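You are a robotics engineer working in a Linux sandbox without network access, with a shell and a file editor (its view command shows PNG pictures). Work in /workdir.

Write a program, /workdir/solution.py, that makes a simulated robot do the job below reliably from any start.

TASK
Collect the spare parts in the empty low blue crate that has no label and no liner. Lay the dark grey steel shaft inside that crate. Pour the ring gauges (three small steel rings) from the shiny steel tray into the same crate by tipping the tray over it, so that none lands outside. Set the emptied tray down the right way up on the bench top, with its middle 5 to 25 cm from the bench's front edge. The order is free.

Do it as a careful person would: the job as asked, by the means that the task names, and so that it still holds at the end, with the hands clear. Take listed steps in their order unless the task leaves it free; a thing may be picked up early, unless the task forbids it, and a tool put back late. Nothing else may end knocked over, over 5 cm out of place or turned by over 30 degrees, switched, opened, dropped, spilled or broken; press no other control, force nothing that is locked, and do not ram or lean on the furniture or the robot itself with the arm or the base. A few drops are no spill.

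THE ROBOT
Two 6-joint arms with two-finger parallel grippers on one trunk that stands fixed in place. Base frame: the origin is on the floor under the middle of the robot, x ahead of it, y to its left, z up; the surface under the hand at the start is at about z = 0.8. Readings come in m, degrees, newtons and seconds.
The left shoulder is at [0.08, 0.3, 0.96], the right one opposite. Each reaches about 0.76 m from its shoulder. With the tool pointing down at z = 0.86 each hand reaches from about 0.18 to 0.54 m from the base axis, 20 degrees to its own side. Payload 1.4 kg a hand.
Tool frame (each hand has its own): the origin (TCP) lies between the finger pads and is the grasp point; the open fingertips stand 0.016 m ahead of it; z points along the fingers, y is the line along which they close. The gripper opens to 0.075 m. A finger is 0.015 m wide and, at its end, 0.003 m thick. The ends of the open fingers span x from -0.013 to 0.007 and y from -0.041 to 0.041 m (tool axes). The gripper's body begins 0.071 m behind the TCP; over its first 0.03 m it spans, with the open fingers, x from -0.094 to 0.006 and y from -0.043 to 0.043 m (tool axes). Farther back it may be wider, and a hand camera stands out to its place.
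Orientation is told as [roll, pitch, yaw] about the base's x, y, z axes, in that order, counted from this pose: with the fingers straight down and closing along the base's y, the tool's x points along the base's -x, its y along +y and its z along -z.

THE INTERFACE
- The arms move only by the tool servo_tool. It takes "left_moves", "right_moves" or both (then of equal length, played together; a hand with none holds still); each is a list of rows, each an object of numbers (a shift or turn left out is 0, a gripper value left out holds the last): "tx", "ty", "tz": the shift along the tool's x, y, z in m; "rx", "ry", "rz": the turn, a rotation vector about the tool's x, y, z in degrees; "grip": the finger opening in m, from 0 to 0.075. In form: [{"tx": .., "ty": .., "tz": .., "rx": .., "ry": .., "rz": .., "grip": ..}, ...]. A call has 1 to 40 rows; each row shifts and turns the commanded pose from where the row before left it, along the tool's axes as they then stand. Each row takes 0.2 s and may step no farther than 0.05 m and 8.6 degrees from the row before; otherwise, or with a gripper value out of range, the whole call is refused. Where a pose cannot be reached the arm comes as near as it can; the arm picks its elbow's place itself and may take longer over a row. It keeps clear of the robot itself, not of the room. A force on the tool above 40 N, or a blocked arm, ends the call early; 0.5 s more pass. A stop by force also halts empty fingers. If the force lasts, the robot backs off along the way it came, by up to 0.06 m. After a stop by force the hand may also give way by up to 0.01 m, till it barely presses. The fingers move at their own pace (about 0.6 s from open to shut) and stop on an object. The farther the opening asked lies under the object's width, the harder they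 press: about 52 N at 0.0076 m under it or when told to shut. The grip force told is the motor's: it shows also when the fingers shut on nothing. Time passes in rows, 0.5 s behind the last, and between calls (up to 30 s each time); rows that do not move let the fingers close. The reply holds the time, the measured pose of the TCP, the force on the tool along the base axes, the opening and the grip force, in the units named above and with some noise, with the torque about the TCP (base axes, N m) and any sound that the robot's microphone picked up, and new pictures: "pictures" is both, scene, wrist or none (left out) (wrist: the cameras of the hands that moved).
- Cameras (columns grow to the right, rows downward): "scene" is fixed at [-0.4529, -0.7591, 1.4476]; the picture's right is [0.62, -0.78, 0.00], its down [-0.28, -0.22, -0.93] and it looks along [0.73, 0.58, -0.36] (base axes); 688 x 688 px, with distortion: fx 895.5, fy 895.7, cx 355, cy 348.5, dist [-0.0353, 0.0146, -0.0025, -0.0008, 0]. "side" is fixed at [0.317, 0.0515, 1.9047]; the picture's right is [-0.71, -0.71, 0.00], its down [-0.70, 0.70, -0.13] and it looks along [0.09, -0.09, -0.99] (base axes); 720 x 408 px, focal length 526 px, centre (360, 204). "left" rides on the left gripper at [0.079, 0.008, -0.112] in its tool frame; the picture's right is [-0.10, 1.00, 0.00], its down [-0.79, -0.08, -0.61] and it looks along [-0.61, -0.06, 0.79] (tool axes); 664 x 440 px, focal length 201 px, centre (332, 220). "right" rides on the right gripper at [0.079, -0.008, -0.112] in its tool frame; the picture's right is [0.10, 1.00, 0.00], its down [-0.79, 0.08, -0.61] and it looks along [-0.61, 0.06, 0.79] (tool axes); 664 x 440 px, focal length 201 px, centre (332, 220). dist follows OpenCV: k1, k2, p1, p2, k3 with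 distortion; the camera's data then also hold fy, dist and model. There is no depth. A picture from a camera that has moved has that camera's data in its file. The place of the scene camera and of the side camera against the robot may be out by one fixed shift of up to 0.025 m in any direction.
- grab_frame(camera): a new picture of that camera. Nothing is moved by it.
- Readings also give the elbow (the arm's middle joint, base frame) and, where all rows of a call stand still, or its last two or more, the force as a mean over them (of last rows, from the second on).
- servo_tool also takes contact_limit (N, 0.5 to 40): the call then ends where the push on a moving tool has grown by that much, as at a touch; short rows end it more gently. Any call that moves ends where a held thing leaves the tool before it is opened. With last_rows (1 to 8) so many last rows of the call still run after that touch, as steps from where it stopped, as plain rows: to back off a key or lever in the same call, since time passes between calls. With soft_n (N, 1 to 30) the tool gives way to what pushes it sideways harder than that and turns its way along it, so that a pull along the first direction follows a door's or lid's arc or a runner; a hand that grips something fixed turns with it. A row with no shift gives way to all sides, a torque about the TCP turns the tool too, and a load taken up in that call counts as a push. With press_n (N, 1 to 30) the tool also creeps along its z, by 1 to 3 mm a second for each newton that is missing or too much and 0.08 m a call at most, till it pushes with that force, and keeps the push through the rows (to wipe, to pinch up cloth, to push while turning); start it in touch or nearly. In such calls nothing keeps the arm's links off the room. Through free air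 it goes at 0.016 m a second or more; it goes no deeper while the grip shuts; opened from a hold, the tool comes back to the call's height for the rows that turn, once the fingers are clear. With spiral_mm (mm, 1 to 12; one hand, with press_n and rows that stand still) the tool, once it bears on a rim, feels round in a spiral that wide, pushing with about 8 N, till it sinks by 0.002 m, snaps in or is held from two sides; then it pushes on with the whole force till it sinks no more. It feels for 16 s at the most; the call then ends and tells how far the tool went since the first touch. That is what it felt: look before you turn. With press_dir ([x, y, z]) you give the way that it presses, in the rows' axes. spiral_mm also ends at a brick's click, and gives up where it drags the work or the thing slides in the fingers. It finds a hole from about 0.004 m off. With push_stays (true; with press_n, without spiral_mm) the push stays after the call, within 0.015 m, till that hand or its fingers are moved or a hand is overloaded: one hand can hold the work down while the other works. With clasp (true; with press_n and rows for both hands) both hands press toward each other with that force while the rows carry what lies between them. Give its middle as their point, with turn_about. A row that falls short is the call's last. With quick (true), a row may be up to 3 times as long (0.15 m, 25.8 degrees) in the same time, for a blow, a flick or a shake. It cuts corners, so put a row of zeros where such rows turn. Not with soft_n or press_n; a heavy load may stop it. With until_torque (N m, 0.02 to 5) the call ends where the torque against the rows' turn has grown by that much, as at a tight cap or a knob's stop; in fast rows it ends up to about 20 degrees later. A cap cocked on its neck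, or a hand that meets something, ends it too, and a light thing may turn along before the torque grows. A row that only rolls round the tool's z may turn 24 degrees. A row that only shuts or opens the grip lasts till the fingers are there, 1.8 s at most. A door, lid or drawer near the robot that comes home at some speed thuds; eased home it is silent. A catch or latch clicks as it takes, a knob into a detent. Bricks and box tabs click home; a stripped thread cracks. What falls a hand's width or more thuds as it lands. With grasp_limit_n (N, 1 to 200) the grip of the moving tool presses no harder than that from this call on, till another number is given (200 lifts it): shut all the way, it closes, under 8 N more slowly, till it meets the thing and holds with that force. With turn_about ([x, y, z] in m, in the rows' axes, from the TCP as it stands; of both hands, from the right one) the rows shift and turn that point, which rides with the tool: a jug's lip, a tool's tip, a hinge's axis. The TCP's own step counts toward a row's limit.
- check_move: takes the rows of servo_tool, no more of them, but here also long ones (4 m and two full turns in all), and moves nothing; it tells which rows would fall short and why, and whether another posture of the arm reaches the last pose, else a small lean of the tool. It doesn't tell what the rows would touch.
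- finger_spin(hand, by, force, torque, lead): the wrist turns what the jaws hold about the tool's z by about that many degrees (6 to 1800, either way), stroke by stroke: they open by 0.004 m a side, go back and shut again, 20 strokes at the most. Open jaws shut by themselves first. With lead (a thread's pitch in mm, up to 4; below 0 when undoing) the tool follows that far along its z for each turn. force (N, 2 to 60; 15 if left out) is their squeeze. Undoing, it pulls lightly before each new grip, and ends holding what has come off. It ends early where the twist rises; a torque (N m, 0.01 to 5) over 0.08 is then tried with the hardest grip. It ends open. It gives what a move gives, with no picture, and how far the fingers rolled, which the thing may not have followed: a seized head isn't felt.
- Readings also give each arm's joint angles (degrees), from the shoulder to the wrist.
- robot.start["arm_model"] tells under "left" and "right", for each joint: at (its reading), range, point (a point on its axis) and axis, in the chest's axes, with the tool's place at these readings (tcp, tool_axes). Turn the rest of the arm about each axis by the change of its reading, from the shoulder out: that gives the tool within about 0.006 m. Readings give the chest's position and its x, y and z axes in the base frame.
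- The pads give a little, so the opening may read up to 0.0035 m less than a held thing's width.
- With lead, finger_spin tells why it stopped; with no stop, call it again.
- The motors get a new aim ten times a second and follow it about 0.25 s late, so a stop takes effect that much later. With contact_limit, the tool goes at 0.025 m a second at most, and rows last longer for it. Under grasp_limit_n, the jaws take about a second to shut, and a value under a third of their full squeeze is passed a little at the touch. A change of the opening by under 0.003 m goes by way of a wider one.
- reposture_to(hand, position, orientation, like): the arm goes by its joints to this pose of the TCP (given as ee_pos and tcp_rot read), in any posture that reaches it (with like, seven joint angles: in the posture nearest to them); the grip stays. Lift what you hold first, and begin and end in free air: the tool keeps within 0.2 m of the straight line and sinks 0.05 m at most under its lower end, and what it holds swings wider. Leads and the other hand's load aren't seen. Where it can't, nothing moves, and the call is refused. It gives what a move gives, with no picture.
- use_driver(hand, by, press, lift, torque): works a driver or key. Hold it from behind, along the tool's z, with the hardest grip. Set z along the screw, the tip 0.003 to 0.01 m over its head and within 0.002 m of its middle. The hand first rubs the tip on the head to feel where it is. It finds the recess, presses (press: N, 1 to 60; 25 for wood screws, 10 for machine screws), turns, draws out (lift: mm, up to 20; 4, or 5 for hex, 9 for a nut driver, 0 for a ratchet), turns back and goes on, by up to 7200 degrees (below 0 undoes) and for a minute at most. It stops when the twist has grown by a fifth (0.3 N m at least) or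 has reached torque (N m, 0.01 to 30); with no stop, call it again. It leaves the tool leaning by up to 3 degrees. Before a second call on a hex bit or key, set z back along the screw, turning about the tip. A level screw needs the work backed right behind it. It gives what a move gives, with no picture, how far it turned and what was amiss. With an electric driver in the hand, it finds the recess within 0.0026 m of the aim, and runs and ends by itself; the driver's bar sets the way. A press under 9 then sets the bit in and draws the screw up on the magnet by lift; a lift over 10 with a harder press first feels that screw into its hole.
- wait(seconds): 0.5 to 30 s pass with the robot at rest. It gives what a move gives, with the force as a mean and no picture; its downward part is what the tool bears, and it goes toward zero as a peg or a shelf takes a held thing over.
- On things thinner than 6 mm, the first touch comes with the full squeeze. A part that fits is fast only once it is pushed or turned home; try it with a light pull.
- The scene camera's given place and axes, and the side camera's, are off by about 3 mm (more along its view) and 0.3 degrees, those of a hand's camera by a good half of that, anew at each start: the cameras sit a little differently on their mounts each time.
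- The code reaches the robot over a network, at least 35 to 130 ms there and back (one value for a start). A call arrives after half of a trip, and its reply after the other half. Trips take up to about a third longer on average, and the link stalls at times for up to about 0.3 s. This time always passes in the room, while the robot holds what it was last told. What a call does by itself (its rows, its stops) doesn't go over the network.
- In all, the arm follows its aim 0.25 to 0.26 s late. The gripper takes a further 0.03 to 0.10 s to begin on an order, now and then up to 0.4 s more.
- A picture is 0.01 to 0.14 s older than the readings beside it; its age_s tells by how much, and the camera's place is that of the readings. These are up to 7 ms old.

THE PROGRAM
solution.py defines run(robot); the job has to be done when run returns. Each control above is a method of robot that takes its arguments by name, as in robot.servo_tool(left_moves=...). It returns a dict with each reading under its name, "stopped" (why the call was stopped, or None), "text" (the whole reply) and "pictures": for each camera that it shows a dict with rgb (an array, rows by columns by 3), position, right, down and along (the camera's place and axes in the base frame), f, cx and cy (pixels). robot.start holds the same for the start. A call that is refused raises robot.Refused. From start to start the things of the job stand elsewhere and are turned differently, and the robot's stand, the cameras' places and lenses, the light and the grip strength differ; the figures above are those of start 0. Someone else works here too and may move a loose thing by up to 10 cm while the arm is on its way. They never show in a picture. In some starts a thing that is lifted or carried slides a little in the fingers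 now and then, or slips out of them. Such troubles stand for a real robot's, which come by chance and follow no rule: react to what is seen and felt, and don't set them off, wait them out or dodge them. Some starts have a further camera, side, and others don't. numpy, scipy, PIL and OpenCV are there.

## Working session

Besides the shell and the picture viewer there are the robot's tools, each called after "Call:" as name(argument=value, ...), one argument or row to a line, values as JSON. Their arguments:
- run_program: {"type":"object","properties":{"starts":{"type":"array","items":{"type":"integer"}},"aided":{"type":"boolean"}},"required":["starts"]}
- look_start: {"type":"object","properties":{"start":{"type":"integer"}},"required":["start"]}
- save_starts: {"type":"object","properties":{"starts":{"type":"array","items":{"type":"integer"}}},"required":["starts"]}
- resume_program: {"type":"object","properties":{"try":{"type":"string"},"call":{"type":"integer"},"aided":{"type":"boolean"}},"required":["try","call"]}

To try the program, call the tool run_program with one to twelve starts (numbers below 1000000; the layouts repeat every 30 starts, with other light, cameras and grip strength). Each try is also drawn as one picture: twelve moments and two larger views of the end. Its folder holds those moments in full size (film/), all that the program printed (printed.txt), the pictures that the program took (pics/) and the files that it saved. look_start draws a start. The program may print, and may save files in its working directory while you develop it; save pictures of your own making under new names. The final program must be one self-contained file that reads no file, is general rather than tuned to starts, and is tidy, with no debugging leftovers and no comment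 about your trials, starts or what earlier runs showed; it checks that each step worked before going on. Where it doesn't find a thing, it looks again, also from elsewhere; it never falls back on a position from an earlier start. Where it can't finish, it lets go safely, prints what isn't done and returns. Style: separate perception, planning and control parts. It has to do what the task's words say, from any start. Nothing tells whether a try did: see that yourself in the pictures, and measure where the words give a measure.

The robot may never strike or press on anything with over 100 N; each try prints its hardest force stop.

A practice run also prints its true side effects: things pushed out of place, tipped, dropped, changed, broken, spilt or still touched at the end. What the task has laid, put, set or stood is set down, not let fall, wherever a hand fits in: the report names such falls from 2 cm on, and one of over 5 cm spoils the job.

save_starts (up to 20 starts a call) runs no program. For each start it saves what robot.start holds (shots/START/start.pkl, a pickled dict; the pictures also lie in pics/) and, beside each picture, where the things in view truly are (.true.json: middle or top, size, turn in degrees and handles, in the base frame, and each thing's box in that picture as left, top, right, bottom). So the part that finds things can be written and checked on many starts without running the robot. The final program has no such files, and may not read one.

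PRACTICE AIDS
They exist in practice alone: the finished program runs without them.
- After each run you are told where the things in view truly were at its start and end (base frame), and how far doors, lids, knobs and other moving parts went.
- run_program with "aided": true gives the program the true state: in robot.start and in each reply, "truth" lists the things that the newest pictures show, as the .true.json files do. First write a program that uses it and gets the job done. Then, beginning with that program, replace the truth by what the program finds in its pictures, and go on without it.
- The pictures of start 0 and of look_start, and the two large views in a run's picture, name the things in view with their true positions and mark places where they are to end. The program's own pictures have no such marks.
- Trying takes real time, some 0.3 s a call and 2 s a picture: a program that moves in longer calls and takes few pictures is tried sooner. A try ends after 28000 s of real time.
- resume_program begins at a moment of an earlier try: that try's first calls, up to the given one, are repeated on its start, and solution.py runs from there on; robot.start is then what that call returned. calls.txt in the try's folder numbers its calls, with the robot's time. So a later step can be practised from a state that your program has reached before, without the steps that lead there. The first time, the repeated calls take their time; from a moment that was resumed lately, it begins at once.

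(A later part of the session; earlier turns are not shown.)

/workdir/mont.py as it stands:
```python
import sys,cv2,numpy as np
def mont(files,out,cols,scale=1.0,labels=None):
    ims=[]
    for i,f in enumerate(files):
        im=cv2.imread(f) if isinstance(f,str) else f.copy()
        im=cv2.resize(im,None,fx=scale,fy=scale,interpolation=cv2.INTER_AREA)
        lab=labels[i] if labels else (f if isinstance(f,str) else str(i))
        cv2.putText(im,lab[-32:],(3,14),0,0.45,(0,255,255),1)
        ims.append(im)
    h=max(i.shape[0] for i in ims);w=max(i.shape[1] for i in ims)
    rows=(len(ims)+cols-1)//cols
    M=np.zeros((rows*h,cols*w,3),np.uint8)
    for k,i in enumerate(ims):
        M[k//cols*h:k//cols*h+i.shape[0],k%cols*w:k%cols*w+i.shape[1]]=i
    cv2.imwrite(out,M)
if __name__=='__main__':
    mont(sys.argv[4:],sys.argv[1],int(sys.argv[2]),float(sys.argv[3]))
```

```bash
cd /workdir; cat src/b_see.py
```

```text
# ======================================================================================
# Perception
# ======================================================================================

LOOSE, FIXED = [0.1, 0.1, 20.0], [0.003, 0.003, 0.3]      # spreads of a thing's x, y and yaw
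NEW_BIAS = [4.0] * 3 + [0.003] * 3                          # spreads of a hand's bias
KNOWN_BIAS = [1.2] * 3 + [0.003] * 3
HELD_BIAS = [0.5] * 3 + [0.002] * 3


def ramp(value, low, high):
    return np.clip((value - low) / (high - low), 0, 1).astype(np.float32)


class View:
    """A hand camera's picture as colour maps.

    The hand truly lies a little off its reading; bias holds that, and fits refine it.
    """

    def __init__(self, reply, side, bias):
        picture = reply["pictures"][side]
        self.side, self.bias = side, np.array(bias, float)
        self.read = tool_pose(reply, side)
        axes = np.column_stack([picture[k] for k in ("right", "down", "along")])
        camera = Pose(np.array(picture["position"], float), Rotation.from_matrix(axes).as_matrix())
        self.mount = self.read.inverse() @ camera
        self.focal, self.centre = picture["f"], np.array([picture["cx"], picture["cy"]]) - 0.5
        self.rgb = picture["rgb"]
        red, green, blue = cv2.split(cv2.GaussianBlur(self.rgb.astype(np.float32), (0, 0), 0.7))
        self.maps = {
            "blue": ramp((blue - np.maximum(red, 0.8 * green)) / (blue + 15), 0.10, 0.45),
            "green": ramp((green - np.maximum(red, 0.75 * blue)) / (green + 15), 0.06, 0.20),
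            "pale": (red + 10) / (green + 10),
            "grey": ramp((red + 10) / (green + 10), 0.55, 0.95),
            "white": np.minimum(np.minimum(red, green), blue) / 255,
            "shade": np.log(green + 15),
            "free": self._free_of_gripper(reply[side + "_opening"]),
        }

    def _free_of_gripper(self, opening):
        half = opening / 2
        parts = [box_corners((-0.094, 0.006), (-0.043, 0.043), (-0.071, -0.085)),
                 box_corners((-0.07, -0.015), (-0.03, 0.03), (-0.085, -0.15))]
        for sign in (1, -1):
            parts.append(np.vstack([
                box_corners((-0.013, 0.007), (sign * half, sign * (half + 0.003)), (FINGER_TIP,)),
                box_corners((-0.06, 0.008), (sign * half, sign * (half + 0.025)), (-0.06, -0.08))]))
        mask = np.ones(self.rgb.shape[:2], np.uint8)
        for part in parts:
            pixels = self._pixels(self.mount.to_local(part)).round().astype(np.int32)
            cv2.fillConvexPoly(mask, cv2.convexHull(pixels), 0)
        return cv2.erode(mask, np.ones((7, 7), np.uint8), borderValue=0).astype(np.float32)

    def _pixels(self, local):
        depth = local[..., 2:]
        pixels = local[..., :2] / np.maximum(depth, 0.01) * self.focal + self.centre
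        return np.where(depth > 0.01, pixels, -1000.0)

    def camera(self, bias=None):
        return self.read @ bias_pose(self.bias if bias is None else bias) @ self.mount

    def project(self, points, bias=None):
        return self._pixels(self.camera(bias).to_local(points))

    def at_pixels(self, name, pixels):
        grid = np.ascontiguousarray(pixels, np.float32).reshape(len(pixels), -1, 2)
        return cv2.remap(self.maps[name], grid, None, cv2.INTER_LINEAR).reshape(pixels.shape[:-1])

    def sample(self, name, points):
        return self.at_pixels(name, self.project(points))


class Plan:
    """A top view grid over part of the bench; rows run along x and columns along y."""

    def __init__(self, low, high, step):
        self.step = step
        axes = [np.arange(low[k], high[k], step) for k in (0, 1)]
        self.xy = np.stack(np.meshgrid(*axes, indexing="ij"), -1)

    def draw(self, view, name, z):
        return view.sample(name, np.dstack([self.xy, np.full(self.xy.shape[:2], z)]))

    def stencil(self, size, yaw, radius):
        """A turned rectangle of ones in the middle of a square that reaches out to the radius."""
        count = int(radius / self.step) + 1
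        ticks = np.arange(-count, count + 1) * self.step
        local = np.stack(np.meshgrid(ticks, ticks, indexing="ij"), -1) @ turn(Z, yaw)[:2, :2]
        return ramp((np.asarray(size) / 2 - abs(local)).min(-1), -self.step / 2, self.step / 2)

    def peak(self, score):
        index = np.unravel_index(np.argmax(score), score.shape)
        return score[index], self.xy[index]


def mean_under(image, stencil):
    return cv2.filter2D(image, -1, stencil / stencil.sum(), borderType=cv2.BORDER_CONSTANT)


@dataclass
class Edges:
    """Model edges in a thing's frame, across which a colour map falls toward the normal."""
    points: np.ndarray
    normals: np.ndarray
    colour: str
    contrast: float
    reach: float = np.inf              # an edge that has look-alikes is sought only this near


def crate_edges(eye):
    def facing(points, normals):
        return ((eye - points) * normals).sum(1)

    rim, rim_out = outline(CRATE_RIM, 0.035)
    foot, foot_out = outline(CRATE_FOOT, 0.035)
    inner, inner_out = outline(CRATE_INNER, 0.015)
    far, near = facing(rim, rim_out) < 0.01, facing(rim, rim_out) > 0.04
    low, behind = facing(foot, foot_out) > 0.04, facing(inner, inner_out) < 0
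    return [Edges(rim[far] + CRATE_HEIGHT * Z, rim_out[far], "blue", 0.4),
            Edges(foot[low] + 0.009 * Z, foot_out[low], "blue", 0.4),
            Edges(rim[near] + CRATE_HEIGHT * Z, rim_out[near], "shade", 0.2, 8),
            Edges(inner[behind] + CRATE_HEIGHT * Z, -inner_out[behind], "shade", 0.2, 8)]


def tray_edges(_eye):
    rim, outward = outline(TRAY_RIM, 0.02, 0.007)
    return [Edges(rim + TRAY_HEIGHT * Z, outward, "white", 0.2)]


def match_edges(view, pose, edges, reach):
    """Find each model edge point in the picture, within reach pixels across the edge."""
    points = pose.to_world(edges.points)
    pixels = view.project(points)
    tangent = view.project(points + 0.002 * np.cross(edges.normals @ pose.R.T, pose.R[:, 2])) - pixels
    tangent /= np.linalg.norm(tangent, axis=1, keepdims=True) + 1e-9
    across = tangent[:, ::-1] * [1, -1]
    outward = view.project(points + 0.002 * edges.normals @ pose.R.T) - pixels
    across *= np.sign((across * outward).sum(1, keepdims=True))
    offsets = np.arange(-reach - 1.5, reach + 1.6, 0.5)
    line = pixels[:, None] + offsets[:, None] * across[:, None]
    profile = np.mean([view.at_pixels(edges.colour, line + k * tangent[:, None]) for k in (-1.5, 0, 1.5)], 0)
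    free = view.at_pixels("free", line) > 0.99
    fall = (profile[:, :-6] - profile[:, 6:]) * free[:, :-6] * free[:, 6:] / edges.contrast
    offsets = offsets[3:-3]
    best = np.argmax(np.tanh(fall / 2) * (1 - 0.4 * (offsets / reach) ** 2), axis=1)
    strength = np.clip(fall[np.arange(len(best)), best], 0, 1)
    seen = free[:, free.shape[1] // 2]
    return edges.points[seen], (pixels + offsets[best, None] * across)[seen], across[seen], strength[seen]


@dataclass
class Fit:
    """A fitted pose, how many of the thing's edge points were in view, and how many agree."""
    pose: Pose
    seen: int
    agreeing: int

    @property
    def share(self):
        return self.agreeing / max(self.seen, 30)


def fit_thing(views, model, guess, spread, bias_spread, reaches):
    """Fit a thing that stands on the bench, and the views' biases, to the edges in the views.

    The spreads say how far the guess and the biases may be out; reaches are the distances in
    pixels within which the edges are sought, round by round.
    """
    start = np.concatenate([[*guess.p[:2], guess.yaw]] + [view.bias for view in views])
    spreads = np.concatenate([spread] + [bias_spread] * len(views))

    def unpack(state):
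        values = start + state * spreads
        return Pose.flat(values[0], values[1], BENCH_Z, values[2]), values[3:].reshape(-1, 6)

    def misses(state):
        pose, biases = unpack(state)
        return np.concatenate([((views[k].project(pose.to_world(points), biases[k]) - found) * across).sum(1)
                               for k, points, found, across, _ in matches])

    state, pose = np.zeros(len(start)), guess
    for reach in reaches:
        matches = [(k, *match_edges(view, pose, edges, reach)) for k, view in enumerate(views)
                   for edges in model(pose.to_local(view.camera().p)) if len(edges.points) and reach <= edges.reach]
        strength = np.concatenate([match[-1] for match in matches])
        for scale in (reach, reach / 2, reach / 4):
            miss = misses(state)
            slopes = np.column_stack([(misses(state + 1e-3 * unit) - miss) / 1e-3 for unit in np.eye(len(state))])
            weight = (strength / 3 / (1 + (miss / scale) ** 2)) ** 2
            state = state - np.linalg.solve(slopes.T * weight @ slopes + np.eye(len(state)),
                                            slopes.T @ (weight * miss) + state)
        pose, biases = unpack(state)
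        for view, bias in zip(views, biases):
            view.bias = bias
    return Fit(pose, len(strength), int(((abs(misses(state)) < 2) & (strength > 0.4)).sum()))


def best_guesses(plan, score_at, yaws, count):
    """The best few distinct poses under a score map that depends on the yaw."""
    peaks = sorted(((*plan.peak(score_at(yaw)), yaw) for yaw in yaws), key=lambda peak: -peak[0])
    guesses = []
    for _, place, yaw in peaks:
        if all(np.linalg.norm(place - g.p[:2]) > 0.04 or abs(wrap(yaw - g.yaw, 180)) > 20 for g in guesses):
            guesses.append(Pose.flat(*place, BENCH_Z, yaw))
    return guesses[:count]


def crate_is_bare(views, crate):
    """True if the crate's floor and outer walls are blue all over: no liner and no label."""
    floor = box_corners(np.linspace(-0.1, 0.1, 12), np.linspace(-0.15, 0.15, 16), (CRATE_FLOOR,))
    wall, outward = outline(CRATE_FOOT, 0.03)
    for view in views:
        eye = crate.to_local(view.camera().p)
        facing = wall[((eye - wall) * outward).sum(1) > 0.08]
        for points, least in ((floor, 0.75), (facing + 0.04 * Z, 0.85)):
            points = crate.to_world(points)
            if len(points) and (seen := view.sample("free", points) > 0.5).sum() > 10:
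                if (view.sample("blue", points)[seen] > 0.3).mean() < least:
                    return False
    return True


def find_crate(views):
    """The bare low blue crate, or None. As its size is known, it also shows the hands' biases."""
    plan = Plan((0.05, -0.7), (0.95, 0.7), 0.01)
    blue = np.zeros(plan.xy.shape[:2], np.float32)
    for view in views:
        levels = (BENCH_Z, BENCH_Z + CRATE_HEIGHT)
        known = np.min([plan.draw(view, "free", z) for z in levels], 0)
        blue += known * (2 * np.min([plan.draw(view, "blue", z) for z in levels], 0) - 1)
    within_reach = (abs(plan.xy[..., 1]) < 0.35) & (plan.xy[..., 0] < 0.7)

    def score_at(yaw):
        inside, around = (plan.stencil(CRATE_RIM + grow, yaw, 0.33) for grow in (0, 0.1))
        return (mean_under(blue, inside) - mean_under(blue, around - inside)) * within_reach

    before = [view.bias for view in views]
    for guess in best_guesses(plan, score_at, range(-90, 90, 6), 4):
        fit = fit_thing(views, crate_edges, guess, LOOSE, NEW_BIAS, (36, 24, 14, 8, 4, 3))
        if fit.share > 0.7 and crate_is_bare(views, fit.pose):
            return fit.pose
        for view, bias in zip(views, before):
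            view.bias = bias
    return None


def confirm_crate(view, crate):
    """Whether the crate shows where it is believed to be; if so, the view's bias is refined."""
    before = view.bias
    fit = fit_thing([view], crate_edges, crate, FIXED, KNOWN_BIAS, (10, 6, 3))
    if fit.share < 0.55 or np.linalg.norm(view.bias[3:]) > 0.015:
        view.bias = before
        return False
    return True


def find_tray(view, expected=None):
    """The tray, upright on the bench, by its bright rim round bare steel; or None."""
    plan = Plan((0.1, -0.85), (0.85, 0.35), 0.006)
    z = BENCH_Z + TRAY_HEIGHT
    free = plan.draw(view, "free", z)
    bright = (plan.draw(view, "white", z) - 0.45) * free
    steel = (1 - 2 * np.maximum(plan.draw(view, "green", z), plan.draw(view, "blue", z))) * free

    def score_at(yaw):
        inside, rim, around = (plan.stencil(TRAY_RIM + grow, yaw, 0.2) for grow in (-0.022, 0.002, 0.04))
        return (2 * mean_under(bright, rim - inside) + 0.5 * mean_under(steel, inside)
                - mean_under(np.maximum(bright, 0), around - rim) - 0.3 * mean_under(steel, around - rim))

    def guesses():
        if expected is not None:
            yield [expected]
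        for guess in best_guesses(plan, score_at, range(-90, 90, 4), 3):
            yield [guess @ Pose.flat(slide, 0, 0, 0) for slide in np.linspace(-0.06, 0.06, 7)]

    before = view.bias
    for group in guesses():
        fits = []
        for guess in group:
            fits.append(fit_thing([view], tray_edges, guess, LOOSE, HELD_BIAS, (10, 6, 3)))
            view.bias = before
        best = max(fits, key=lambda fit: fit.agreeing - 2 * (fit.seen - fit.agreeing))
        if best.share > 0.8:
            return best.pose
    return None


@dataclass
class BenchEdge:
    """The bench's front edge: a level unit vector into the bench, and the edge's place along it."""
    inward: np.ndarray
    offset: float

    def depth(self, points):
        return np.asarray(points)[..., :2] @ self.inward[:2] - self.offset


def find_bench_edge(views):
    """The straight line at which the green mat begins, or None."""
    offsets, along = np.arange(0.15, 0.55, 0.004), np.arange(-0.8, 0.55, 0.01)
    best = (0.1, None)
    for angle in np.arange(-20, 20.1, 1.0):
        points = offsets[:, None, None] * heading(angle) + along[:, None] * heading(angle + 90) + BENCH_Z * Z
        rise = 0
        for view in views:
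            green, free = view.sample("green", points), view.sample("free", points)
            rise = rise + ((green[4:] - green[:-4]) * free[4:] * free[:-4]).mean(1)
        rise = np.convolve(rise, np.ones(3) / 3, "same")
        if rise.max() > best[0]:
            best = (rise.max(), BenchEdge(heading(angle), offsets[np.argmax(rise) + 2]))
    return best[1]


class Clutter:
    """Where on the bench there is something other than bare mat, the crate and the tray."""

    def __init__(self, views, edge, crate, tray):
        self.plan = Plan((0.1, -1.0), (1.0, 0.8), 0.005)
        bare, seen = np.zeros((2, *self.plan.xy.shape[:2]), bool)
        for view in views:
            hidden = view.maps["free"] < 0.5
            for pose, size, height in ((crate, CRATE_RIM, CRATE_HEIGHT), (tray, TRAY_RIM, TRAY_HEIGHT)):
                if pose is not None:
                    hidden |= silhouette(view, pose, size + 0.012, height)
            view.maps["open"] = (~hidden).astype(np.float32)
            seen |= self.plan.draw(view, "open", BENCH_Z) > 0.5
            green, pale = self.plan.draw(view, "green", BENCH_Z) > 0.5, self.plan.draw(view, "pale", BENCH_Z)
            if green.any():
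                bare |= green & (pale < np.median(pale[green]) + 0.13)
        taken = (seen & ~bare & (edge.depth(self.plan.xy) > 0.015)).astype(np.uint8)
        self.gaps = {}
        for bulky, cells in ((False, 3), (True, 8)):
            kept = cv2.morphologyEx(taken, cv2.MORPH_OPEN, np.ones((cells, cells), np.uint8))
            self.gaps[bulky] = cv2.distanceTransform(1 - kept, cv2.DIST_L2, 5) * self.plan.step

    def distance(self, points, bulky=True):
        """The level distance to the nearest bulky thing, or else to the nearest thing of any size."""
        index = np.round((points[..., :2] - self.plan.xy[0, 0]) / self.plan.step).astype(int)
        index = np.clip(index, 0, np.array(self.plan.xy.shape[:2]) - 1)
        return self.gaps[bulky][index[..., 0], index[..., 1]]


def silhouette(view, pose, size, height):
    """The pixels that a box standing at the pose covers."""
    around = outline(size, 0, 0.02)[0]
    pixels = view.project(pose.to_world(np.vstack([around, around + height * Z])))
    pixels = pixels[(pixels != -1000).all(1)].round().astype(np.int32)
    mask = np.zeros(view.rgb.shape[:2], np.uint8)
    if len(pixels) > 2:
        cv2.fillConvexPoly(mask, cv2.convexHull(pixels), 1)
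    return mask > 0


def find_shaft(view, z, allowed, expected=None):
    """A lone grey bar of the shaft's size, level at height z, on mat or crate; or None.

    allowed tells for points on the bench whether the shaft is sought there.
    """
    plan = Plan((0.15, -0.35), (0.8, 0.7), 0.003)
    grey, free = plan.draw(view, "grey", z), plan.draw(view, "free", z) * allowed(plan.xy)
    grey = cv2.blur(grey, (2, 2))

    def score_at(yaw):
        across = heading(yaw + 90)[1::-1] * 0.014 / plan.step
        flanks = [cv2.warpAffine(np.maximum(grey, 1 - free), np.c_[np.eye(2), sign * across], grey.shape[::-1])
                  for sign in (1, -1)]
        ridge = np.maximum(grey * free - np.maximum(*flanks), 0)
        return mean_under(ridge, plan.stencil((0.14, 0.004), yaw, 0.072))

    for guess in best_guesses(plan, score_at, range(-90, 90, 4), 3):
        shaft = trace_shaft(view, Pose(np.r_[guess.p[:2], z], guess.R), allowed, expected)
        if shaft is not None:
            return shaft
    return None


def trace_shaft(view, line, allowed, expected):
    """Follow a grey bar along a guessed line and place the shaft's middle on it; or None."""
    along, across = np.arange(-0.3, 0.3, 0.002), np.arange(-0.024, 0.0241, 0.001)
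    grid = box_corners(along, across, (0,)).reshape(len(along), len(across), 3)
    for width in (8, 5, 3):
        points = line.to_world(grid)
        grey, free = view.sample("grey", points), view.sample("free", points) * allowed(points)
        core = cv2.blur(grey * free, (7, 3))
        flank = cv2.blur(np.maximum(grey, 1 - free), (3, 3))
        middle = np.arange(len(across) // 2 - width, len(across) // 2 + width + 1)
        ridge = core[:, middle] - np.maximum(flank[:, middle - 14], flank[:, middle + 14])
        bar = ridge.max(1) > 0.3
        if bar.sum() < 30:
            return None
        weight = np.maximum(ridge[bar] - 0.7 * ridge[bar].max(1, keepdims=True), 0)
        offset, keep = weight @ across[middle] / weight.sum(1), np.ones(bar.sum())
        for _ in range(5):
            slope, shift = np.polyfit(along[bar], offset, 1, w=keep)
            keep = 1 / (1 + ((offset - slope * along[bar] - shift) / 0.002) ** 2)
        line = line @ Pose.flat(0, shift, 0, np.degrees(slope))
    core = cv2.blur(np.maximum(grey, 1 - free), (7, 1))[:, len(across) // 2]
    bare = (core < 0.6) & (core - grey[:, [10, -11]].mean(1) < 0.12)
    count = int(SHAFT_LENGTH / 0.002)
    score = np.convolve(bar * 1.0 - bare, np.ones(count), "same")
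    if score.max() < 0.35 * count:
        return None
    likely = along[score > score.max() - 2]
    wanted = likely.mean() if expected is None or np.ptp(likely) < 0.02 else line.to_local(expected.p)[0]
    return line @ Pose.flat(np.clip(wanted, likely.min(), likely.max()), 0, 0, 0)


def count_peaks(plan, score, least):
    """The places of ring-sized peaks in a score map."""
    places, score = [], score.copy()
    while (peak := plan.peak(score))[0] > least:
        places.append(peak[1])
        score[np.linalg.norm(plan.xy - peak[1], axis=-1) < 1.6 * RING_RADIUS] = 0
    return places


def ring_stencil(plan):
    ticks = np.arange(-8, 9) * plan.step
    return (np.hypot(*np.meshgrid(ticks, ticks)) < RING_RADIUS - 0.002).astype(np.float32)


def rings_in_crate(views, crate, shaft):
    """The places of the grey discs on the crate's floor, in the crate's frame."""
    plan = Plan(-CRATE_INNER / 2, CRATE_INNER / 2, 0.002)
    points = crate.to_world(np.dstack([plan.xy, np.full(plan.xy.shape[:2], CRATE_FLOOR + 0.008)]))
    scores = []
    for view in views:
        grey = view.sample("grey", points) * view.sample("free", points)
        if shaft is not None:
            grey[outside_by(shaft.to_local(points), (SHAFT_LENGTH + 0.02, 0.018)) < 0] = 0
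        scores.append(mean_under(grey, ring_stencil(plan)))
    score = np.max(scores, 0)
    NOTE('crate rings', [(p.round(3).tolist(), round(float(score[tuple(np.round((p - plan.xy[0, 0]) / plan.step).astype(int))]), 2)) for p in count_peaks(plan, score, 0.08)][:6])
    return count_peaks(plan, score, 0.25)


def rings_in_tray(view, tray):
    """The places of rings on the tray's smooth floor, told by their dark bores, marks and sides."""
    plan = Plan(-TRAY_WALLS / 2, TRAY_WALLS / 2, 0.002)
    points = tray.to_world(np.dstack([plan.xy, np.full(plan.xy.shape[:2], TRAY_FLOOR + 0.006)]))
    shade = view.sample("shade", points)
    dark = cv2.morphologyEx(shade, cv2.MORPH_BLACKHAT, np.ones((9, 9), np.uint8))
    eye, local = tray.to_local(view.camera().p), tray.to_local(points)
    at_rim = local + (eye - local) * (TRAY_HEIGHT - local[..., 2:]) / (eye[2] - local[..., 2:])
    clear = (outside_by(local, TRAY_WALLS) < -0.008) & (outside_by(at_rim, TRAY_WALLS) < -0.005)
    score = mean_under(dark * clear * view.sample("free", points), ring_stencil(plan))
    NOTE('tray rings', [(p.round(3).tolist(), round(float(score[tuple(np.round((p - plan.xy[0, 0]) / plan.step).astype(int))]), 2)) for p in count_peaks(plan, score, 0.02)][:5])
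    return count_peaks(plan, score, 0.08)
```

```bash
cd /workdir; cat src/c_plan.py
```

```text
# ======================================================================================
# Planning
# ======================================================================================

JOINT_LIMITS = np.array([[-148, 173], [-88, 118], [2, 175], [-88, 88], [2, 178], [-118, 118.0]])
UPPER_ARM, FOREARM, WRIST_LINK, SHOULDER_OUT, ELBOW_OFFSET = 0.264, 0.2522, 0.074, 0.02, 13.76
WRIST_IN_TOOL = np.array([-0.0437, 0.0, -0.1664])
SHAFT_OPENING, WALL_OPENING = 0.036, 0.04
TRAY_SAG = 10.0                        # how far the wrist gives under the tray with the tool level


def arm_base(side):
    return np.array([0.06, 0.3 * SIDES[side], 0.96])


def arm_joints(side, p, R):
    """Inverse kinematics for one pose or many: the joint angles, and the reach that is left."""
    sign = SIDES[side]
    wrist = p + R @ WRIST_IN_TOOL - arm_base(side)
    swing = np.arctan2(wrist[..., 1], wrist[..., 0])
    outward = np.stack([np.cos(swing), np.sin(swing), 0 * swing], -1)
    lateral = np.cross(Z, outward)
    x, z = R[..., 0], R[..., 2]
    dip = (np.arctan2((z * outward).sum(-1), z[..., 2]) + 0.4 * np.pi) % (2 * np.pi) - 0.4 * np.pi
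    x_unrolled = np.cos(dip)[..., None] * outward - np.sin(dip)[..., None] * Z
    roll = np.arctan2((x * np.cross(z, x_unrolled)).sum(-1), (x * x_unrolled).sum(-1))
    out = np.hypot(wrist[..., 0], wrist[..., 1]) - SHOULDER_OUT - WRIST_LINK * np.sin(dip)
    up = wrist[..., 2] - WRIST_LINK * np.cos(dip)
    span = np.hypot(out, up)
    bend = np.arccos(np.clip((span ** 2 - UPPER_ARM ** 2 - FOREARM ** 2) / (2 * UPPER_ARM * FOREARM), -1, 1))
    shoulder = np.arctan2(out, up) - np.arctan2(FOREARM * np.sin(bend), UPPER_ARM + FOREARM * np.cos(bend))
    elbow = bend + np.radians(ELBOW_OFFSET)
    sideways = np.pi / 2 + sign * np.arcsin(np.clip((z * lateral).sum(-1), -1, 1))
    joints = np.stack([-sign * swing, shoulder, elbow, dip - shoulder - elbow, sideways, -sign * roll], -1)
    return np.degrees(joints), UPPER_ARM + FOREARM - span


def arm_pose(side, joints):
    """Forward kinematics."""
    sign = SIDES[side]
    swing, shoulder, elbow, wrist, sideways, roll = joints
    plane = turn(Z, -sign * swing)
    links = ((UPPER_ARM, shoulder), (FOREARM, shoulder + elbow - ELBOW_OFFSET),
             (WRIST_LINK, shoulder + elbow + wrist))
    place = SHOULDER_OUT * X + sum(length * turn(Y, angle) @ Z for length, angle in links)
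    axes = plane @ turn(Y, links[2][1]) @ turn(X, -sign * (sideways - 90)) @ turn(Z, -sign * roll)
    return Pose(arm_base(side) + plane @ place - axes @ WRIST_IN_TOOL, axes)


def hand_points(opening):
    """Points on the outside of the fingers, the gripper's body, its camera and the wrist."""
    parts = []
    for share in np.linspace(0, 1, 6):
        half = opening / 2 + 0.003 + 0.019 * share
        parts.append(box_corners(np.linspace(-0.013 - 0.081 * share ** 1.5, 0.007, 4), (-half, half),
                                 (FINGER_TIP - 0.087 * share,)))
    parts.append(box_corners(np.linspace(-0.094, 0.006, 6), np.linspace(-0.045, 0.045, 5), (-0.071, -0.1)))
    parts.append(box_corners((0.03, 0.06, 0.08, 0.1), (-0.025, 0, 0.025), (-0.1, -0.135)))
    parts.append(box_corners((-0.08, -0.008), (-0.035, 0.035), (-0.13, -0.16, -0.19, -0.22, -0.26)))
    return np.vstack(parts)


def tray_points():
    rim, foot = outline(TRAY_RIM, 0, 0.018)[0], outline(TRAY_WALLS, 0, 0.018)[0]
    return np.vstack([rim + TRAY_HEIGHT * Z, foot + TRAY_HEIGHT / 2 * Z, foot])


def shaft_points():
    return box_corners(np.linspace(-SHAFT_LENGTH / 2, SHAFT_LENGTH / 2, 17), (0,), (0,))


@dataclass
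class Scene:
    """What is known of the bench."""
    crate: Pose
    edge: BenchEdge
    clutter: Clutter
    tray: Pose = None
    shaft: Pose = None
    rings_poured: int = 0
    rings_left: int = 0

    def crate_gap(self, points, hollow):
        local = self.crate.to_local(points)
        gap = np.maximum(outside_by(local, CRATE_RIM), local[..., 2] - CRATE_HEIGHT)
        return np.maximum(gap, -outside_by(local, CRATE_INNER)) if hollow else gap

    def clutter_gap(self, points):
        return np.maximum(self.clutter.distance(points), points[..., 2] - CLUTTER_Z)

    def in_crate(self, points, margin=0.0):
        return outside_by((points[..., :2] - self.crate.p[:2]) @ self.crate.R[:2, :2], CRATE_INNER) < -margin

    def on_mat(self, points):
        local = (points[..., :2] - self.crate.p[:2]) @ self.crate.R[:2, :2]
        return ((self.edge.depth(points) > 0.004) & (outside_by(local, CRATE_RIM) > -0.015)
                & (self.clutter.distance(points) > 0))


class Planner:
    """Plans true poses of one hand."""

    def __init__(self, side, bias, scene):
        self.side, self.scene, self.to_read = side, scene, bias_pose(bias).inverse()

    def joints(self, p, R):
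        return arm_joints(self.side, p + R @ self.to_read.p, R @ self.to_read.R)

    def strain(self, p, R, sag=0.0):
        """Zero for poses well within reach, and growing beyond. sag is the wrist's under a level load."""
        joints, reach = self.joints(p, R)
        joints[..., 3] -= sag * np.hypot(R[..., 0, 2], R[..., 1, 2])
        spare = np.minimum(joints - JOINT_LIMITS[:, 0], JOINT_LIMITS[:, 1] - joints).min(-1)
        return np.maximum(0.012 - reach, 0) + 0.004 * np.maximum(3 - spare, 0)

    def crowding(self, p, R, points, margin, hollow=False):
        """How far points that ride on the tool come within the margin of the crate or the clutter."""
        world = np.einsum("...ij,kj->...ki", R, points) + p[..., None, :]
        near_crate = np.maximum(margin - self.scene.crate_gap(world, hollow).min(-1), 0)
        near_clutter = np.maximum(0.03 - self.scene.clutter_gap(world).min(-1), 0)
        return near_crate + 0.5 * near_clutter

    def eased(self, pose, points, margin, sag=0.0, back=0.2, inward=None):
        """The nearest pose, drawn in toward the arm's base or raised, that is in reach and clear."""
        inward = (arm_base(self.side) - pose.p) * [1, 1, 0] if inward is None else inward
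        draw, rise = np.array([[d, r] for d in np.arange(0, back + 1e-6, 0.01) for r in np.arange(0, 0.26, 0.01)]).T
        p = pose.p + draw[:, None] * inward / np.linalg.norm(inward) + rise[:, None] * Z
        R = np.broadcast_to(pose.R, (len(p), 3, 3))
        cost = np.hypot(draw, rise) + 60 * self.strain(p, R, sag) + 15 * self.crowding(p, R, points, margin)
        return Pose(p[np.argmin(cost)], pose.R)

    def route(self, start, goal, points, margin, sag=0.0):
        """Waypoints from near the start to the goal, each eased; the tool rolls the way that the wrist can."""
        ends = [self.joints(pose.p, pose.R)[0] for pose in (start, goal)]
        count = int(max(np.linalg.norm(goal.p - start.p) / 0.06, abs(ends[1] - ends[0])[3:].max() / 20)) + 1
        path = []
        for share in np.arange(1, count) / count:
            axes = arm_pose(self.side, ends[0] + share * (ends[1] - ends[0])).R @ self.to_read.R.T
            path.append(self.eased(Pose(start.p + share * (goal.p - start.p), axes), points, margin, sag))
        return path + [goal]

    def cheapest(self, poses, costs, points, margin, above):
        """The index and cost of the best of the poses, which must be in reach a little above as well."""
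        p, R = np.array([pose.p for pose in poses]), np.array([pose.R for pose in poses])
        strain = self.strain(p, R) + 0.2 * self.strain(p + above * Z, R)
        total = costs + 6000 * strain + 3000 * self.crowding(p, R, points, margin, hollow=True)
        total[self.strain(p, R) > 0.008] = np.inf
        return int(np.argmin(total)), total.min()

    # ---- the shaft

    def shaft_grasp(self, shaft):
        """The tool's pose on the shaft's middle, with the fingertips down on the surface; or None."""
        tips = box_corners((-0.013, 0.007), (-0.008, 0.008), (FINGER_TIP,))
        poses, costs = [], []
        for flip in (0, 180):
            for lean in range(-20, 31, 10):
                for roll in range(-30, 31, 5):
                    axes = shaft.R @ turn(Z, flip) @ turn(X, roll) @ turn(Y, -lean) @ DOWN
                    lowest = ((tips - [-0.003, 0, 0]) @ axes.T)[:, 2].min()
                    depth = (lowest + SHAFT_RADIUS) / axes[2, 2]
                    poses.append(Pose(shaft.p - axes @ [-0.003, 0, depth], axes))
                    costs.append(0.6 * abs(lean) + abs(roll) + 0.05 * abs(wrap(shaft.yaw + flip)))
        best, cost = self.cheapest(poses, np.array(costs), hand_points(SHAFT_OPENING), 0.012, 0.09)
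        return poses[best] if np.isfinite(cost) else None

    def shaft_place(self, held, start):
        """The tool's pose for laying the shaft along the crate's near side; held is the shaft in the tool."""
        crate, poses, costs = self.scene.crate, [], []
        level = held.inverse()
        for x in np.linspace(-0.06, 0.06, 7):
            for y in (-0.02, 0, 0.02):
                for yaw in (-100, -90, -80, 80, 90, 100):
                    for roll in range(-40, 41, 10):
                        shaft = crate @ Pose(np.array([x, y, CRATE_FLOOR + SHAFT_RADIUS]), turn(Z, yaw) @ turn(X, roll))
                        poses.append(shaft @ level)
                        slant = np.degrees(np.arcsin(abs(poses[-1].R[2, 1])))
                        costs.append(300 * shaft.p[0] + 200 * abs(y) + slant + 0.3 * abs(abs(yaw) - 90))
        points = np.vstack([hand_points(SHAFT_OPENING), held.to_world(shaft_points())])
        rolls = [self.joints(pose.p, pose.R)[0][5] for pose in (start, *poses)]
        costs = np.array(costs) + 0.1 * abs(np.array(rolls[1:]) - rolls[0])
        best, cost = self.cheapest(poses, costs, points, 0.025, 0.09)
        return poses[best] if np.isfinite(cost) else None

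    # ---- the tray

    def tray_grasp(self, tray):
        """The tray's pose with its far end along x, and the tool's pose on one of its long walls; or None.

        The tool leans back toward the robot as far as the reach allows: the wrist then has that
        much more travel left for tipping.
        """
        options, costs = [], []
        for flip in (0, 180):
            turned = tray @ Pose.flat(0, 0, 0, flip)
            for wall in (-1, 1):
                for along in (-0.03, -0.045):
                    for lean in range(-16, 21, 2):
                        axes = turn(Y, -lean) @ DOWN
                        tips = box_corners((-0.013, 0.007), (0,), (FINGER_TIP,)) @ axes.T
                        place = [along, wall * TRAY_WALLS[1] / 2, TRAY_FLOOR + 0.002 - tips[:, 2].min()]
                        options.append((turned, turned @ Pose(np.array(place), axes)))
                        costs.append(lean + 5 * wall + 0.1 * abs(turned.yaw) + 400 * abs(along))
        poses = [tool for _, tool in options]
        best, cost = self.cheapest(poses, np.array(costs), hand_points(WALL_OPENING), 0.012, 0.035)
        return options[best] if np.isfinite(cost) else None

    def tray_hover(self, tray, grasp):
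        """The tool's pose with the open fingers just over the wall that they are to take."""
        return self.eased(grasp.shifted(0.06 * Z), hand_points(WALL_OPENING), 0.01, inward=-tray.R[:, 0])

    def lifting_path(self, tray, held):
        """Tool poses that raise the tray off the bench, its far end a little ahead."""
        points = np.vstack([hand_points(0), held.to_world(tray_points())])
        heel = Pose.flat(-TRAY_WALLS[0] / 2, 0, 0, 0)
        poses = [tray @ heel @ Pose(rise * Z, turn(Y, -tilt)) @ heel.inverse() @ held.inverse()
                 for rise, tilt in ((0.02, 0), (0.045, 4), (0.075, 10), (0.1, 17))]
        return poses[:1] + [self.eased(pose, points, 0.015, TRAY_SAG, inward=-tray.R[:, 0]) for pose in poses[1:]]

    def tipped(self, held, lip, tilt):
        """The tool's pose that holds the tray's near lip at a place, tipped in the arm's own plane."""
        ray = lip - arm_base(self.side)
        sideways = held.inverse().p[1] / np.hypot(*ray[:2])
        axes = turn(Z, np.degrees(np.arctan2(ray[1], ray[0]) + np.arcsin(sideways))) @ turn(Y, -tilt)
        return Pose(lip - axes @ [-TRAY_RIM[0] / 2, 0, TRAY_HEIGHT], axes) @ held.inverse()

    def tipping_path(self, held, tilts):
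        """Tool poses that tip the tray, with its lip low and well inside the crate."""
        points = np.vstack([hand_points(0), held.to_world(tray_points())])
        best = (np.inf, None)
        for x in (-0.05, 0, 0.025, 0.05):
            for y in (-0.1, 0, 0.05, 0.1):
                lip = self.scene.crate.to_world([x, y, CRATE_HEIGHT + 0.02])
                pose = self.eased(self.tipped(held, lip, 118), points, 0.025, TRAY_SAG, back=0)
                cost = (pose @ held).p[2] + 0.3 * np.hypot(x, y) + 60 * self.strain(pose.p, pose.R, TRAY_SAG)
                best = min(best, (cost, lip), key=lambda option: option[0])
        return [self.eased(self.tipped(held, best[1], tilt), points, 0.025, TRAY_SAG, back=0.2 if tilt < 75 else 0.02)
                for tilt in tilts]

    def tray_place(self, held):
        """The tool's pose for standing the tray on bare mat, its middle about 15 cm from the edge; or None."""
        edge, poses, costs = self.scene.edge, [], []
        along = np.cross(Z, edge.inward)
        foot = np.vstack([outline(TRAY_RIM * share, 0, 0.02)[0] for share in (1, 0.5)])
        for depth in (0.12, 0.14, 0.16, 0.18):
            for offset in np.arange(-0.7, 0, 0.02):
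                for yaw in range(-90, 91, 15):
                    tray = Pose((edge.offset + depth) * edge.inward + offset * along + BENCH_Z * Z, turn(Z, yaw))
                    ground = tray.to_world(foot)
                    room = min(self.scene.clutter.distance(ground, False).min(), edge.depth(ground).min() + 0.015,
                               outside_by(self.scene.crate.to_local(ground), CRATE_RIM).min() - 0.01)
                    if room > 0.005:
                        poses.append(tray @ held.inverse())
                        costs.append(1500 * max(0.04 - room, 0) + 200 * abs(depth - 0.15) + 0.1 * abs(yaw)
                                     - 40 * offset)
        if not poses:
            return None
        best, cost = self.cheapest(poses, np.array(costs), hand_points(WALL_OPENING), 0.015, 0.06)
        return poses[best] if np.isfinite(cost) else None


def survey_pose(side, number):
    """Places from which a hand's camera overlooks the bench; each number is another viewpoint."""
    x, y, z, lean, yaw = ((0.32, 0.21, 1.05, 16, 0), (0.31, 0.38, 1.05, 16, -12), (0.33, 0.14, 1.04, 10, 15))[number % 3]
    return Pose(np.array([x, y * SIDES[side], z]), turn(Z, yaw * SIDES[side]) @ turn(Y, -lean) @ DOWN)
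```

```bash
cd /workdir; cat src/d_ctl.py; cat dev/trace.py; cat src/e_job.py; cat dev/pv.py; cat dev/s7.py; ls runs
```

```text
# ======================================================================================
# Control
# ======================================================================================

class Setback(Exception):
    """A step did not work; the job looks again and goes on from what it then sees."""


class Hand:
    """Moves one hand through true poses, making up for its bias and for the give of its joints."""

    def __init__(self, robot, side):
        self.robot, self.side, self.reply = robot, side, robot.start
        self.bias = np.zeros(6)
        self.aim = tool_pose(self.reply, side)         # the pose that the robot was last told
        self.give = np.zeros(6)                        # joint angles reached, less those told
        self.holding = False

    @property
    def pose(self):
        return tool_pose(self.reply, self.side) @ bias_pose(self.bias)

    @property
    def opening(self):
        return self.reply[self.side + "_opening"]

    def _joints(self, pose):
        return arm_joints(self.side, pose.p, pose.R)[0]

    def _rows_to(self, aim, step, angle):
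        start = self.aim
        count = max(np.linalg.norm(aim.p - start.p) / step, np.linalg.norm(turn_vector(start.R.T @ aim.R)) / angle)
        rows, count = [], int(np.ceil(count - 1e-6))
        for k in range(count):
            move = start.blend(aim, k / count).inverse() @ start.blend(aim, (k + 1) / count)
            rows.append(dict(zip(("tx", "ty", "tz", "rx", "ry", "rz"), map(float, [*move.p, *turn_vector(move.R)]))))
        self.aim = aim
        return rows

    def _send(self, rows, **options):
        for first in range(0, len(rows), 40):
            self.reply = self.robot.servo_tool(**{self.side + "_moves": rows[first:first + 40]}, **options)
            TRACE(self)
            if self.reply["stopped"] or "out of reach" in self.reply["text"]:
                self.aim, self.give = tool_pose(self.reply, self.side), np.zeros(6)
                raise Setback(f"the {self.side} hand stopped: {self.reply['stopped'] or 'out of reach'}")

    def move(self, path, step=0.04, angle=8.0, learn=True, opening=None):
        """Go through the poses; step and angle limit each row. learn is for moves that end in free air."""
        rows = []
        for pose in path:
            joints = self._joints(pose @ bias_pose(self.bias).inverse()) - self.give
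            joints = np.clip(joints, JOINT_LIMITS[:, 0] + 1, JOINT_LIMITS[:, 1] - 1)
            joints[2] = max(joints[2], ELBOW_OFFSET + 12)
            rows += self._rows_to(arm_pose(self.side, joints), step, angle)
        rows = rows or [{}]
        if opening is not None:
            rows[0]["grip"] = opening
        self._send(rows)
        if learn:
            self.give = self._joints(tool_pose(self.reply, self.side)) - self._joints(self.aim)

    def carry(self, path, step=0.02, angle=4.0):
        """Go through the poses one by one, so that the give follows the changing load."""
        for pose in path:
            self.move([pose], step, angle)

    def settle(self, pose, within=0.004):
        for _ in range(3):
            if np.linalg.norm(self.pose.p - pose.p) < within:
                break
            self.move([pose], 0.015, 4.0)

    def grip(self, opening):
        self._send([{"grip": opening}, {}, {}])

    def look(self):
        self._send([{}], pictures="wrist")
        return View(self.reply, self.side, self.bias)


import pickle
LOG=[]
def TRACE(h):
    L=h.reply;n=h.side;p=tool_pose(L,n)
    extra=[l for l in L['text'].split('\n') if not l.startswith(('left_','right_','chest','time_s','left joints','right joints')) and 'picture' not in l[:12]]
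    open('trace.txt','a').write(f"t={L['time_s']:.1f} {n[0]} p={h.pose.p.round(3)} z={h.pose.R[:,2].round(2)} lag={((p.p-h.aim.p)*1e3).round().astype(int)} F={L[n+'_ft_force']} op={L[n+'_opening']} q={[round(a) for i,a in enumerate(L[n+'_joint angles']) if i!=2]} {L['stopped'] or ''} {' | '.join(extra)[:200]}\n")
    if L.get('pictures'): LOG.append((n,h.bias.copy(),L)); pickle.dump(LOG,open('log.pkl','wb'))
def NOTE(*a): open('trace.txt','a').write('# '+' '.join(map(str,a))+'\n')
np.set_printoptions(precision=3,suppress=True,linewidth=170)
class Job:
    """The job's steps. Each starts from a fresh survey and raises Setback where a check fails."""

    def __init__(self, robot):
        self.left, self.right = Hand(robot, "left"), Hand(robot, "right")
        self.hands = (self.left, self.right)
        self.scene = None

    def planner(self, hand):
        return Planner(hand.side, hand.bias, self.scene)

    def travel(self, hand, goal, opening):
        """Take an empty hand to the goal, clear of what is known to stand on the bench."""
        path = self.planner(hand).route(hand.pose, goal, hand_points(opening), 0.04) if self.scene else [goal]
        hand.move(path, opening=opening)

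    def look(self, hand):
        """A picture whose camera pose is corrected by the crate, where the crate shows."""
        view = hand.look()
        if confirm_crate(view, self.scene.crate):
            hand.bias = view.bias
        else: NOTE('crate not confirmed')
        return view

    def survey(self, number=0):
        for hand in self.hands:
            if hand.pose.p[2] < 0.95 and self.scene is None:
                hand.move([hand.pose.shifted([-0.02, 0, 0.07])])
            self.travel(hand, survey_pose(hand.side, number), 0.0)
        views = [hand.look() for hand in self.hands]
        crate = find_crate(views)
        edge = find_bench_edge(views)
        if crate is None or edge is None:
            raise Setback("no crate")
        for hand, view in zip(self.hands, views):
            hand.bias = view.bias
        tray = find_tray(views[1])
        self.scene = scene = Scene(crate, edge, Clutter(views, edge, crate, tray), tray)
        scene.shaft = (find_shaft(views[0], BENCH_Z + CRATE_FLOOR + SHAFT_RADIUS, scene.in_crate)
                       or find_shaft(views[0], BENCH_Z + SHAFT_RADIUS, scene.on_mat))
        laid = scene.shaft is not None and scene.in_crate(scene.shaft.p)
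        scene.rings_poured = len(rings_in_crate(views, crate, scene.shaft if laid else None))
        scene.rings_left = len(rings_in_tray(views[1], tray)) if tray is not None else 0
        NOTE('survey', [None if p is None else (p.p, round(p.yaw, 1)) for p in (crate, tray, scene.shaft)], self.left.bias, self.right.bias)

    def lay_shaft(self):
        hand, scene = self.left, self.scene
        shaft = scene.shaft
        for _ in range(4):
            grasp = self.planner(hand).shaft_grasp(shaft)
            if grasp is None:
                raise Setback("the shaft is out of reach")
            hover = self.planner(hand).eased(grasp.shifted(-0.07 * grasp.R[:, 2]), hand_points(SHAFT_OPENING), 0.01)
            self.travel(hand, hover, SHAFT_OPENING)
            before, shaft = shaft, find_shaft(self.look(hand), shaft.p[2], scene.on_mat, shaft)
            if shaft is None:
                raise Setback("the shaft is not where it was")
            NOTE('shaft', shaft.p, shaft.yaw)
            shaft = Pose.flat(*shaft.p, before.yaw + wrap(shaft.yaw - before.yaw, 180))
            if np.linalg.norm(shaft.p - before.p) < 0.02 and abs(wrap(shaft.yaw - before.yaw)) < 8:
                break
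        held = grasp.inverse() @ before
        grasp = shaft @ held.inverse()
        near = grasp.shifted(-0.025 * grasp.R[:, 2])
        hand.move([near], 0.015)
        hand.settle(near)
        hand.move([grasp.shifted(-0.004 * Z)], 0.008, learn=False)
        hand.grip(0.0)
        NOTE('grasp', grasp.p)
        if not 0.005 < hand.opening < 0.013:
            raise Setback("the fingers missed the shaft")
        planner = self.planner(hand)
        place = planner.shaft_place(held, grasp)
        points = np.vstack([hand_points(0.01), held.to_world(shaft_points())])
        hand.carry([grasp.shifted(-0.03 * grasp.R[:, 2]), planner.eased(hover.shifted(0.025 * Z), points, 0.025)])
        above = planner.eased(place.shifted(0.085 * Z), points, 0.025)
        hand.carry(planner.route(hand.pose, above, points, 0.03), 0.025, 6)
        self.look(hand)
        near = place.shifted(0.02 * Z)
        hand.carry([near], 0.015)
        hand.settle(near)
        hand.move([place.shifted(-0.012 * Z)], 0.006, learn=False)
        NOTE('place', place.p)
        hand.grip(0.03)
        hand.move([near, above], 0.02)

    def pour_rings(self):
        hand, scene = self.right, self.scene
        tray = scene.tray
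        for _ in range(4):
            planner = self.planner(hand)
            before, grasp = planner.tray_grasp(tray)
            self.travel(hand, planner.tray_hover(before, grasp), WALL_OPENING)
            tray = find_tray(self.look(hand), before)
            if tray is None:
                raise Setback("the tray is not where it was")
            NOTE('tray', tray.p, tray.yaw)
            tray = Pose.flat(*tray.p, before.yaw + wrap(tray.yaw - before.yaw, 180))
            if np.linalg.norm(tray.p - before.p) < 0.012 and abs(wrap(tray.yaw - before.yaw)) < 5:
                break
        held = grasp.inverse() @ before
        grasp = tray @ held.inverse()
        hand.move([grasp.shifted(0.02 * Z)], 0.015)
        hand.move([grasp], 0.008)
        hand.settle(grasp, 0.003)
        hand.grip(0.0)
        NOTE('grasp', grasp.p, held.p, held.R[2])
        if not 0.001 < hand.opening < 0.007:
            raise Setback("the fingers missed the tray")
        planner = self.planner(hand)
        points = np.vstack([hand_points(0), held.to_world(tray_points())])
        lift = planner.lifting_path(tray, held)
        tipping = planner.tipping_path(held, (30, 45, 60, 72, 84, 94, 102, 108, 114, 120, 125))
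        hand.move([lift[0].shifted(0.012 * Z)], 0.008)
        hand.carry(lift[1:], 0.012, 3)
        self.look(hand)
        hand.carry(planner.route(hand.pose, tipping[0], points, 0.03, TRAY_SAG))
        for pose in tipping[1:]:
            hand.carry([pose])
            T = hand.pose @ held
            NOTE('tilt', round(np.degrees(np.arccos(T.R[2, 2]))), 'lip', scene.crate.to_local(T.to_world([-.155, 0, .045])))
        self.left.look(); hand.look()
        hand.carry(tipping[-2::-2], 0.03, 6)
        place = planner.tray_place(held)
        lower = planner.lifting_path(place @ held, held)[::-1]
        NOTE('place', (place @ held).p, (place @ held).yaw)
        hand.carry(planner.route(hand.pose, lower[0], points, 0.03, TRAY_SAG), 0.03, 6)
        hand.carry(lower[1:], 0.015)
        self.look(hand)
        hand.give = np.zeros(6)
        hand.move([place.shifted(-0.008 * Z)], 0.006, learn=False)
        NOTE('down', place.p)
        hand.grip(WALL_OPENING)
        hand.move([place.shifted(0.02 * Z), planner.tray_hover(place @ held, place)], 0.02)


def run(robot):
    job = Job(robot)
    for _ in range(6):
        job.survey()
        scene = job.scene
        try:
            if scene.shaft is not None and not scene.in_crate(scene.shaft.p):
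                job.lay_shaft()
            elif scene.tray is not None and scene.rings_left:
                job.pour_rings()
            else:
                break
        except Setback as e:
            print(round(job.left.reply['time_s']), round(job.right.reply['time_s']), e); NOTE('SETBACK', e)
            for hand in job.hands:
                hand.grip(0.04); hand.look()
                if hand.pose.p[2] < .95: hand.move([hand.pose.shifted([-.02,0,.06])])
    print(scene.shaft is not None, scene.tray is not None, scene.rings_poured, scene.rings_left)
import sys,pickle,glob,time,json
sys.path.insert(0,'/workdir')
from mont import mont
import os
for f in sorted(glob.glob('/workdir/src/[a-d]_*.py')): exec(compile(open(f).read(),f,'exec'))
np.set_printoptions(precision=3,suppress=True,linewidth=170)
def tr(r,name):
    T=r['truth']; T=T['things'] if isinstance(T,dict) else T
    t=[t for t in T if name in t['name'] and 'centre' in t]
    return t[0] if t else None
def tpose(t): return Pose.flat(*t['centre'][:2],BENCH_Z,t['yaw'])
def overlay(view,items,s=1.0,mask=True):
    im=np.ascontiguousarray(view.rgb[...,::-1]).copy()
    if mask: im[view.maps['free']<.5]=im[view.maps['free']<.5]//2+np.uint8([60,0,60])
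    im=cv2.resize(im,None,fx=s,fy=s,interpolation=cv2.INTER_CUBIC)
    for it in items:
        if callable(it[0]):
            model,pose=it; P=np.vstack([pose.to_world(e.points) for e in model(pose.to_local(view.camera().p))]); col=(0,0,255)
        else: P,col=it
        for u in (view.project(P)+.5)*s-.5:
            if abs(u).max()<5000: cv2.circle(im,tuple((u*8).astype(int)),8,col,-1,cv2.LINE_AA,3)
    return im
def TRACE(h): pass
def NOTE(*a): print("   #",*a)
from pv import *
for f in sorted(glob.glob('/workdir/runs/00[78]*/log.pkl')):
    log=pickle.load(open(f,'rb'))
    V=[View(r,n,np.zeros(6)) for n,b,r in (log[-2:] if '008' in f else log[:2])]
    c=find_crate(V);t=find_tray(V[1]);e=find_bench_edge(V); sc=Scene(c,e,Clutter(V,e,c,t)); s=find_shaft(V[0],.819,sc.in_crate)
    print(f[-20:-8],s is not None); rings_in_crate(V,c,s); rings_in_tray(V[1],t)
002_start0
003_start1
004_start1
005_start0
005_start4
005_start7
006_start32
006_start33
006_start36
006_start39
006_start44
006_start48
007_start60
007_start62
007_start66
007_start69
007_start71
007_start74
007_start77
007_start78
008_start60
008_start62
008_start74
```

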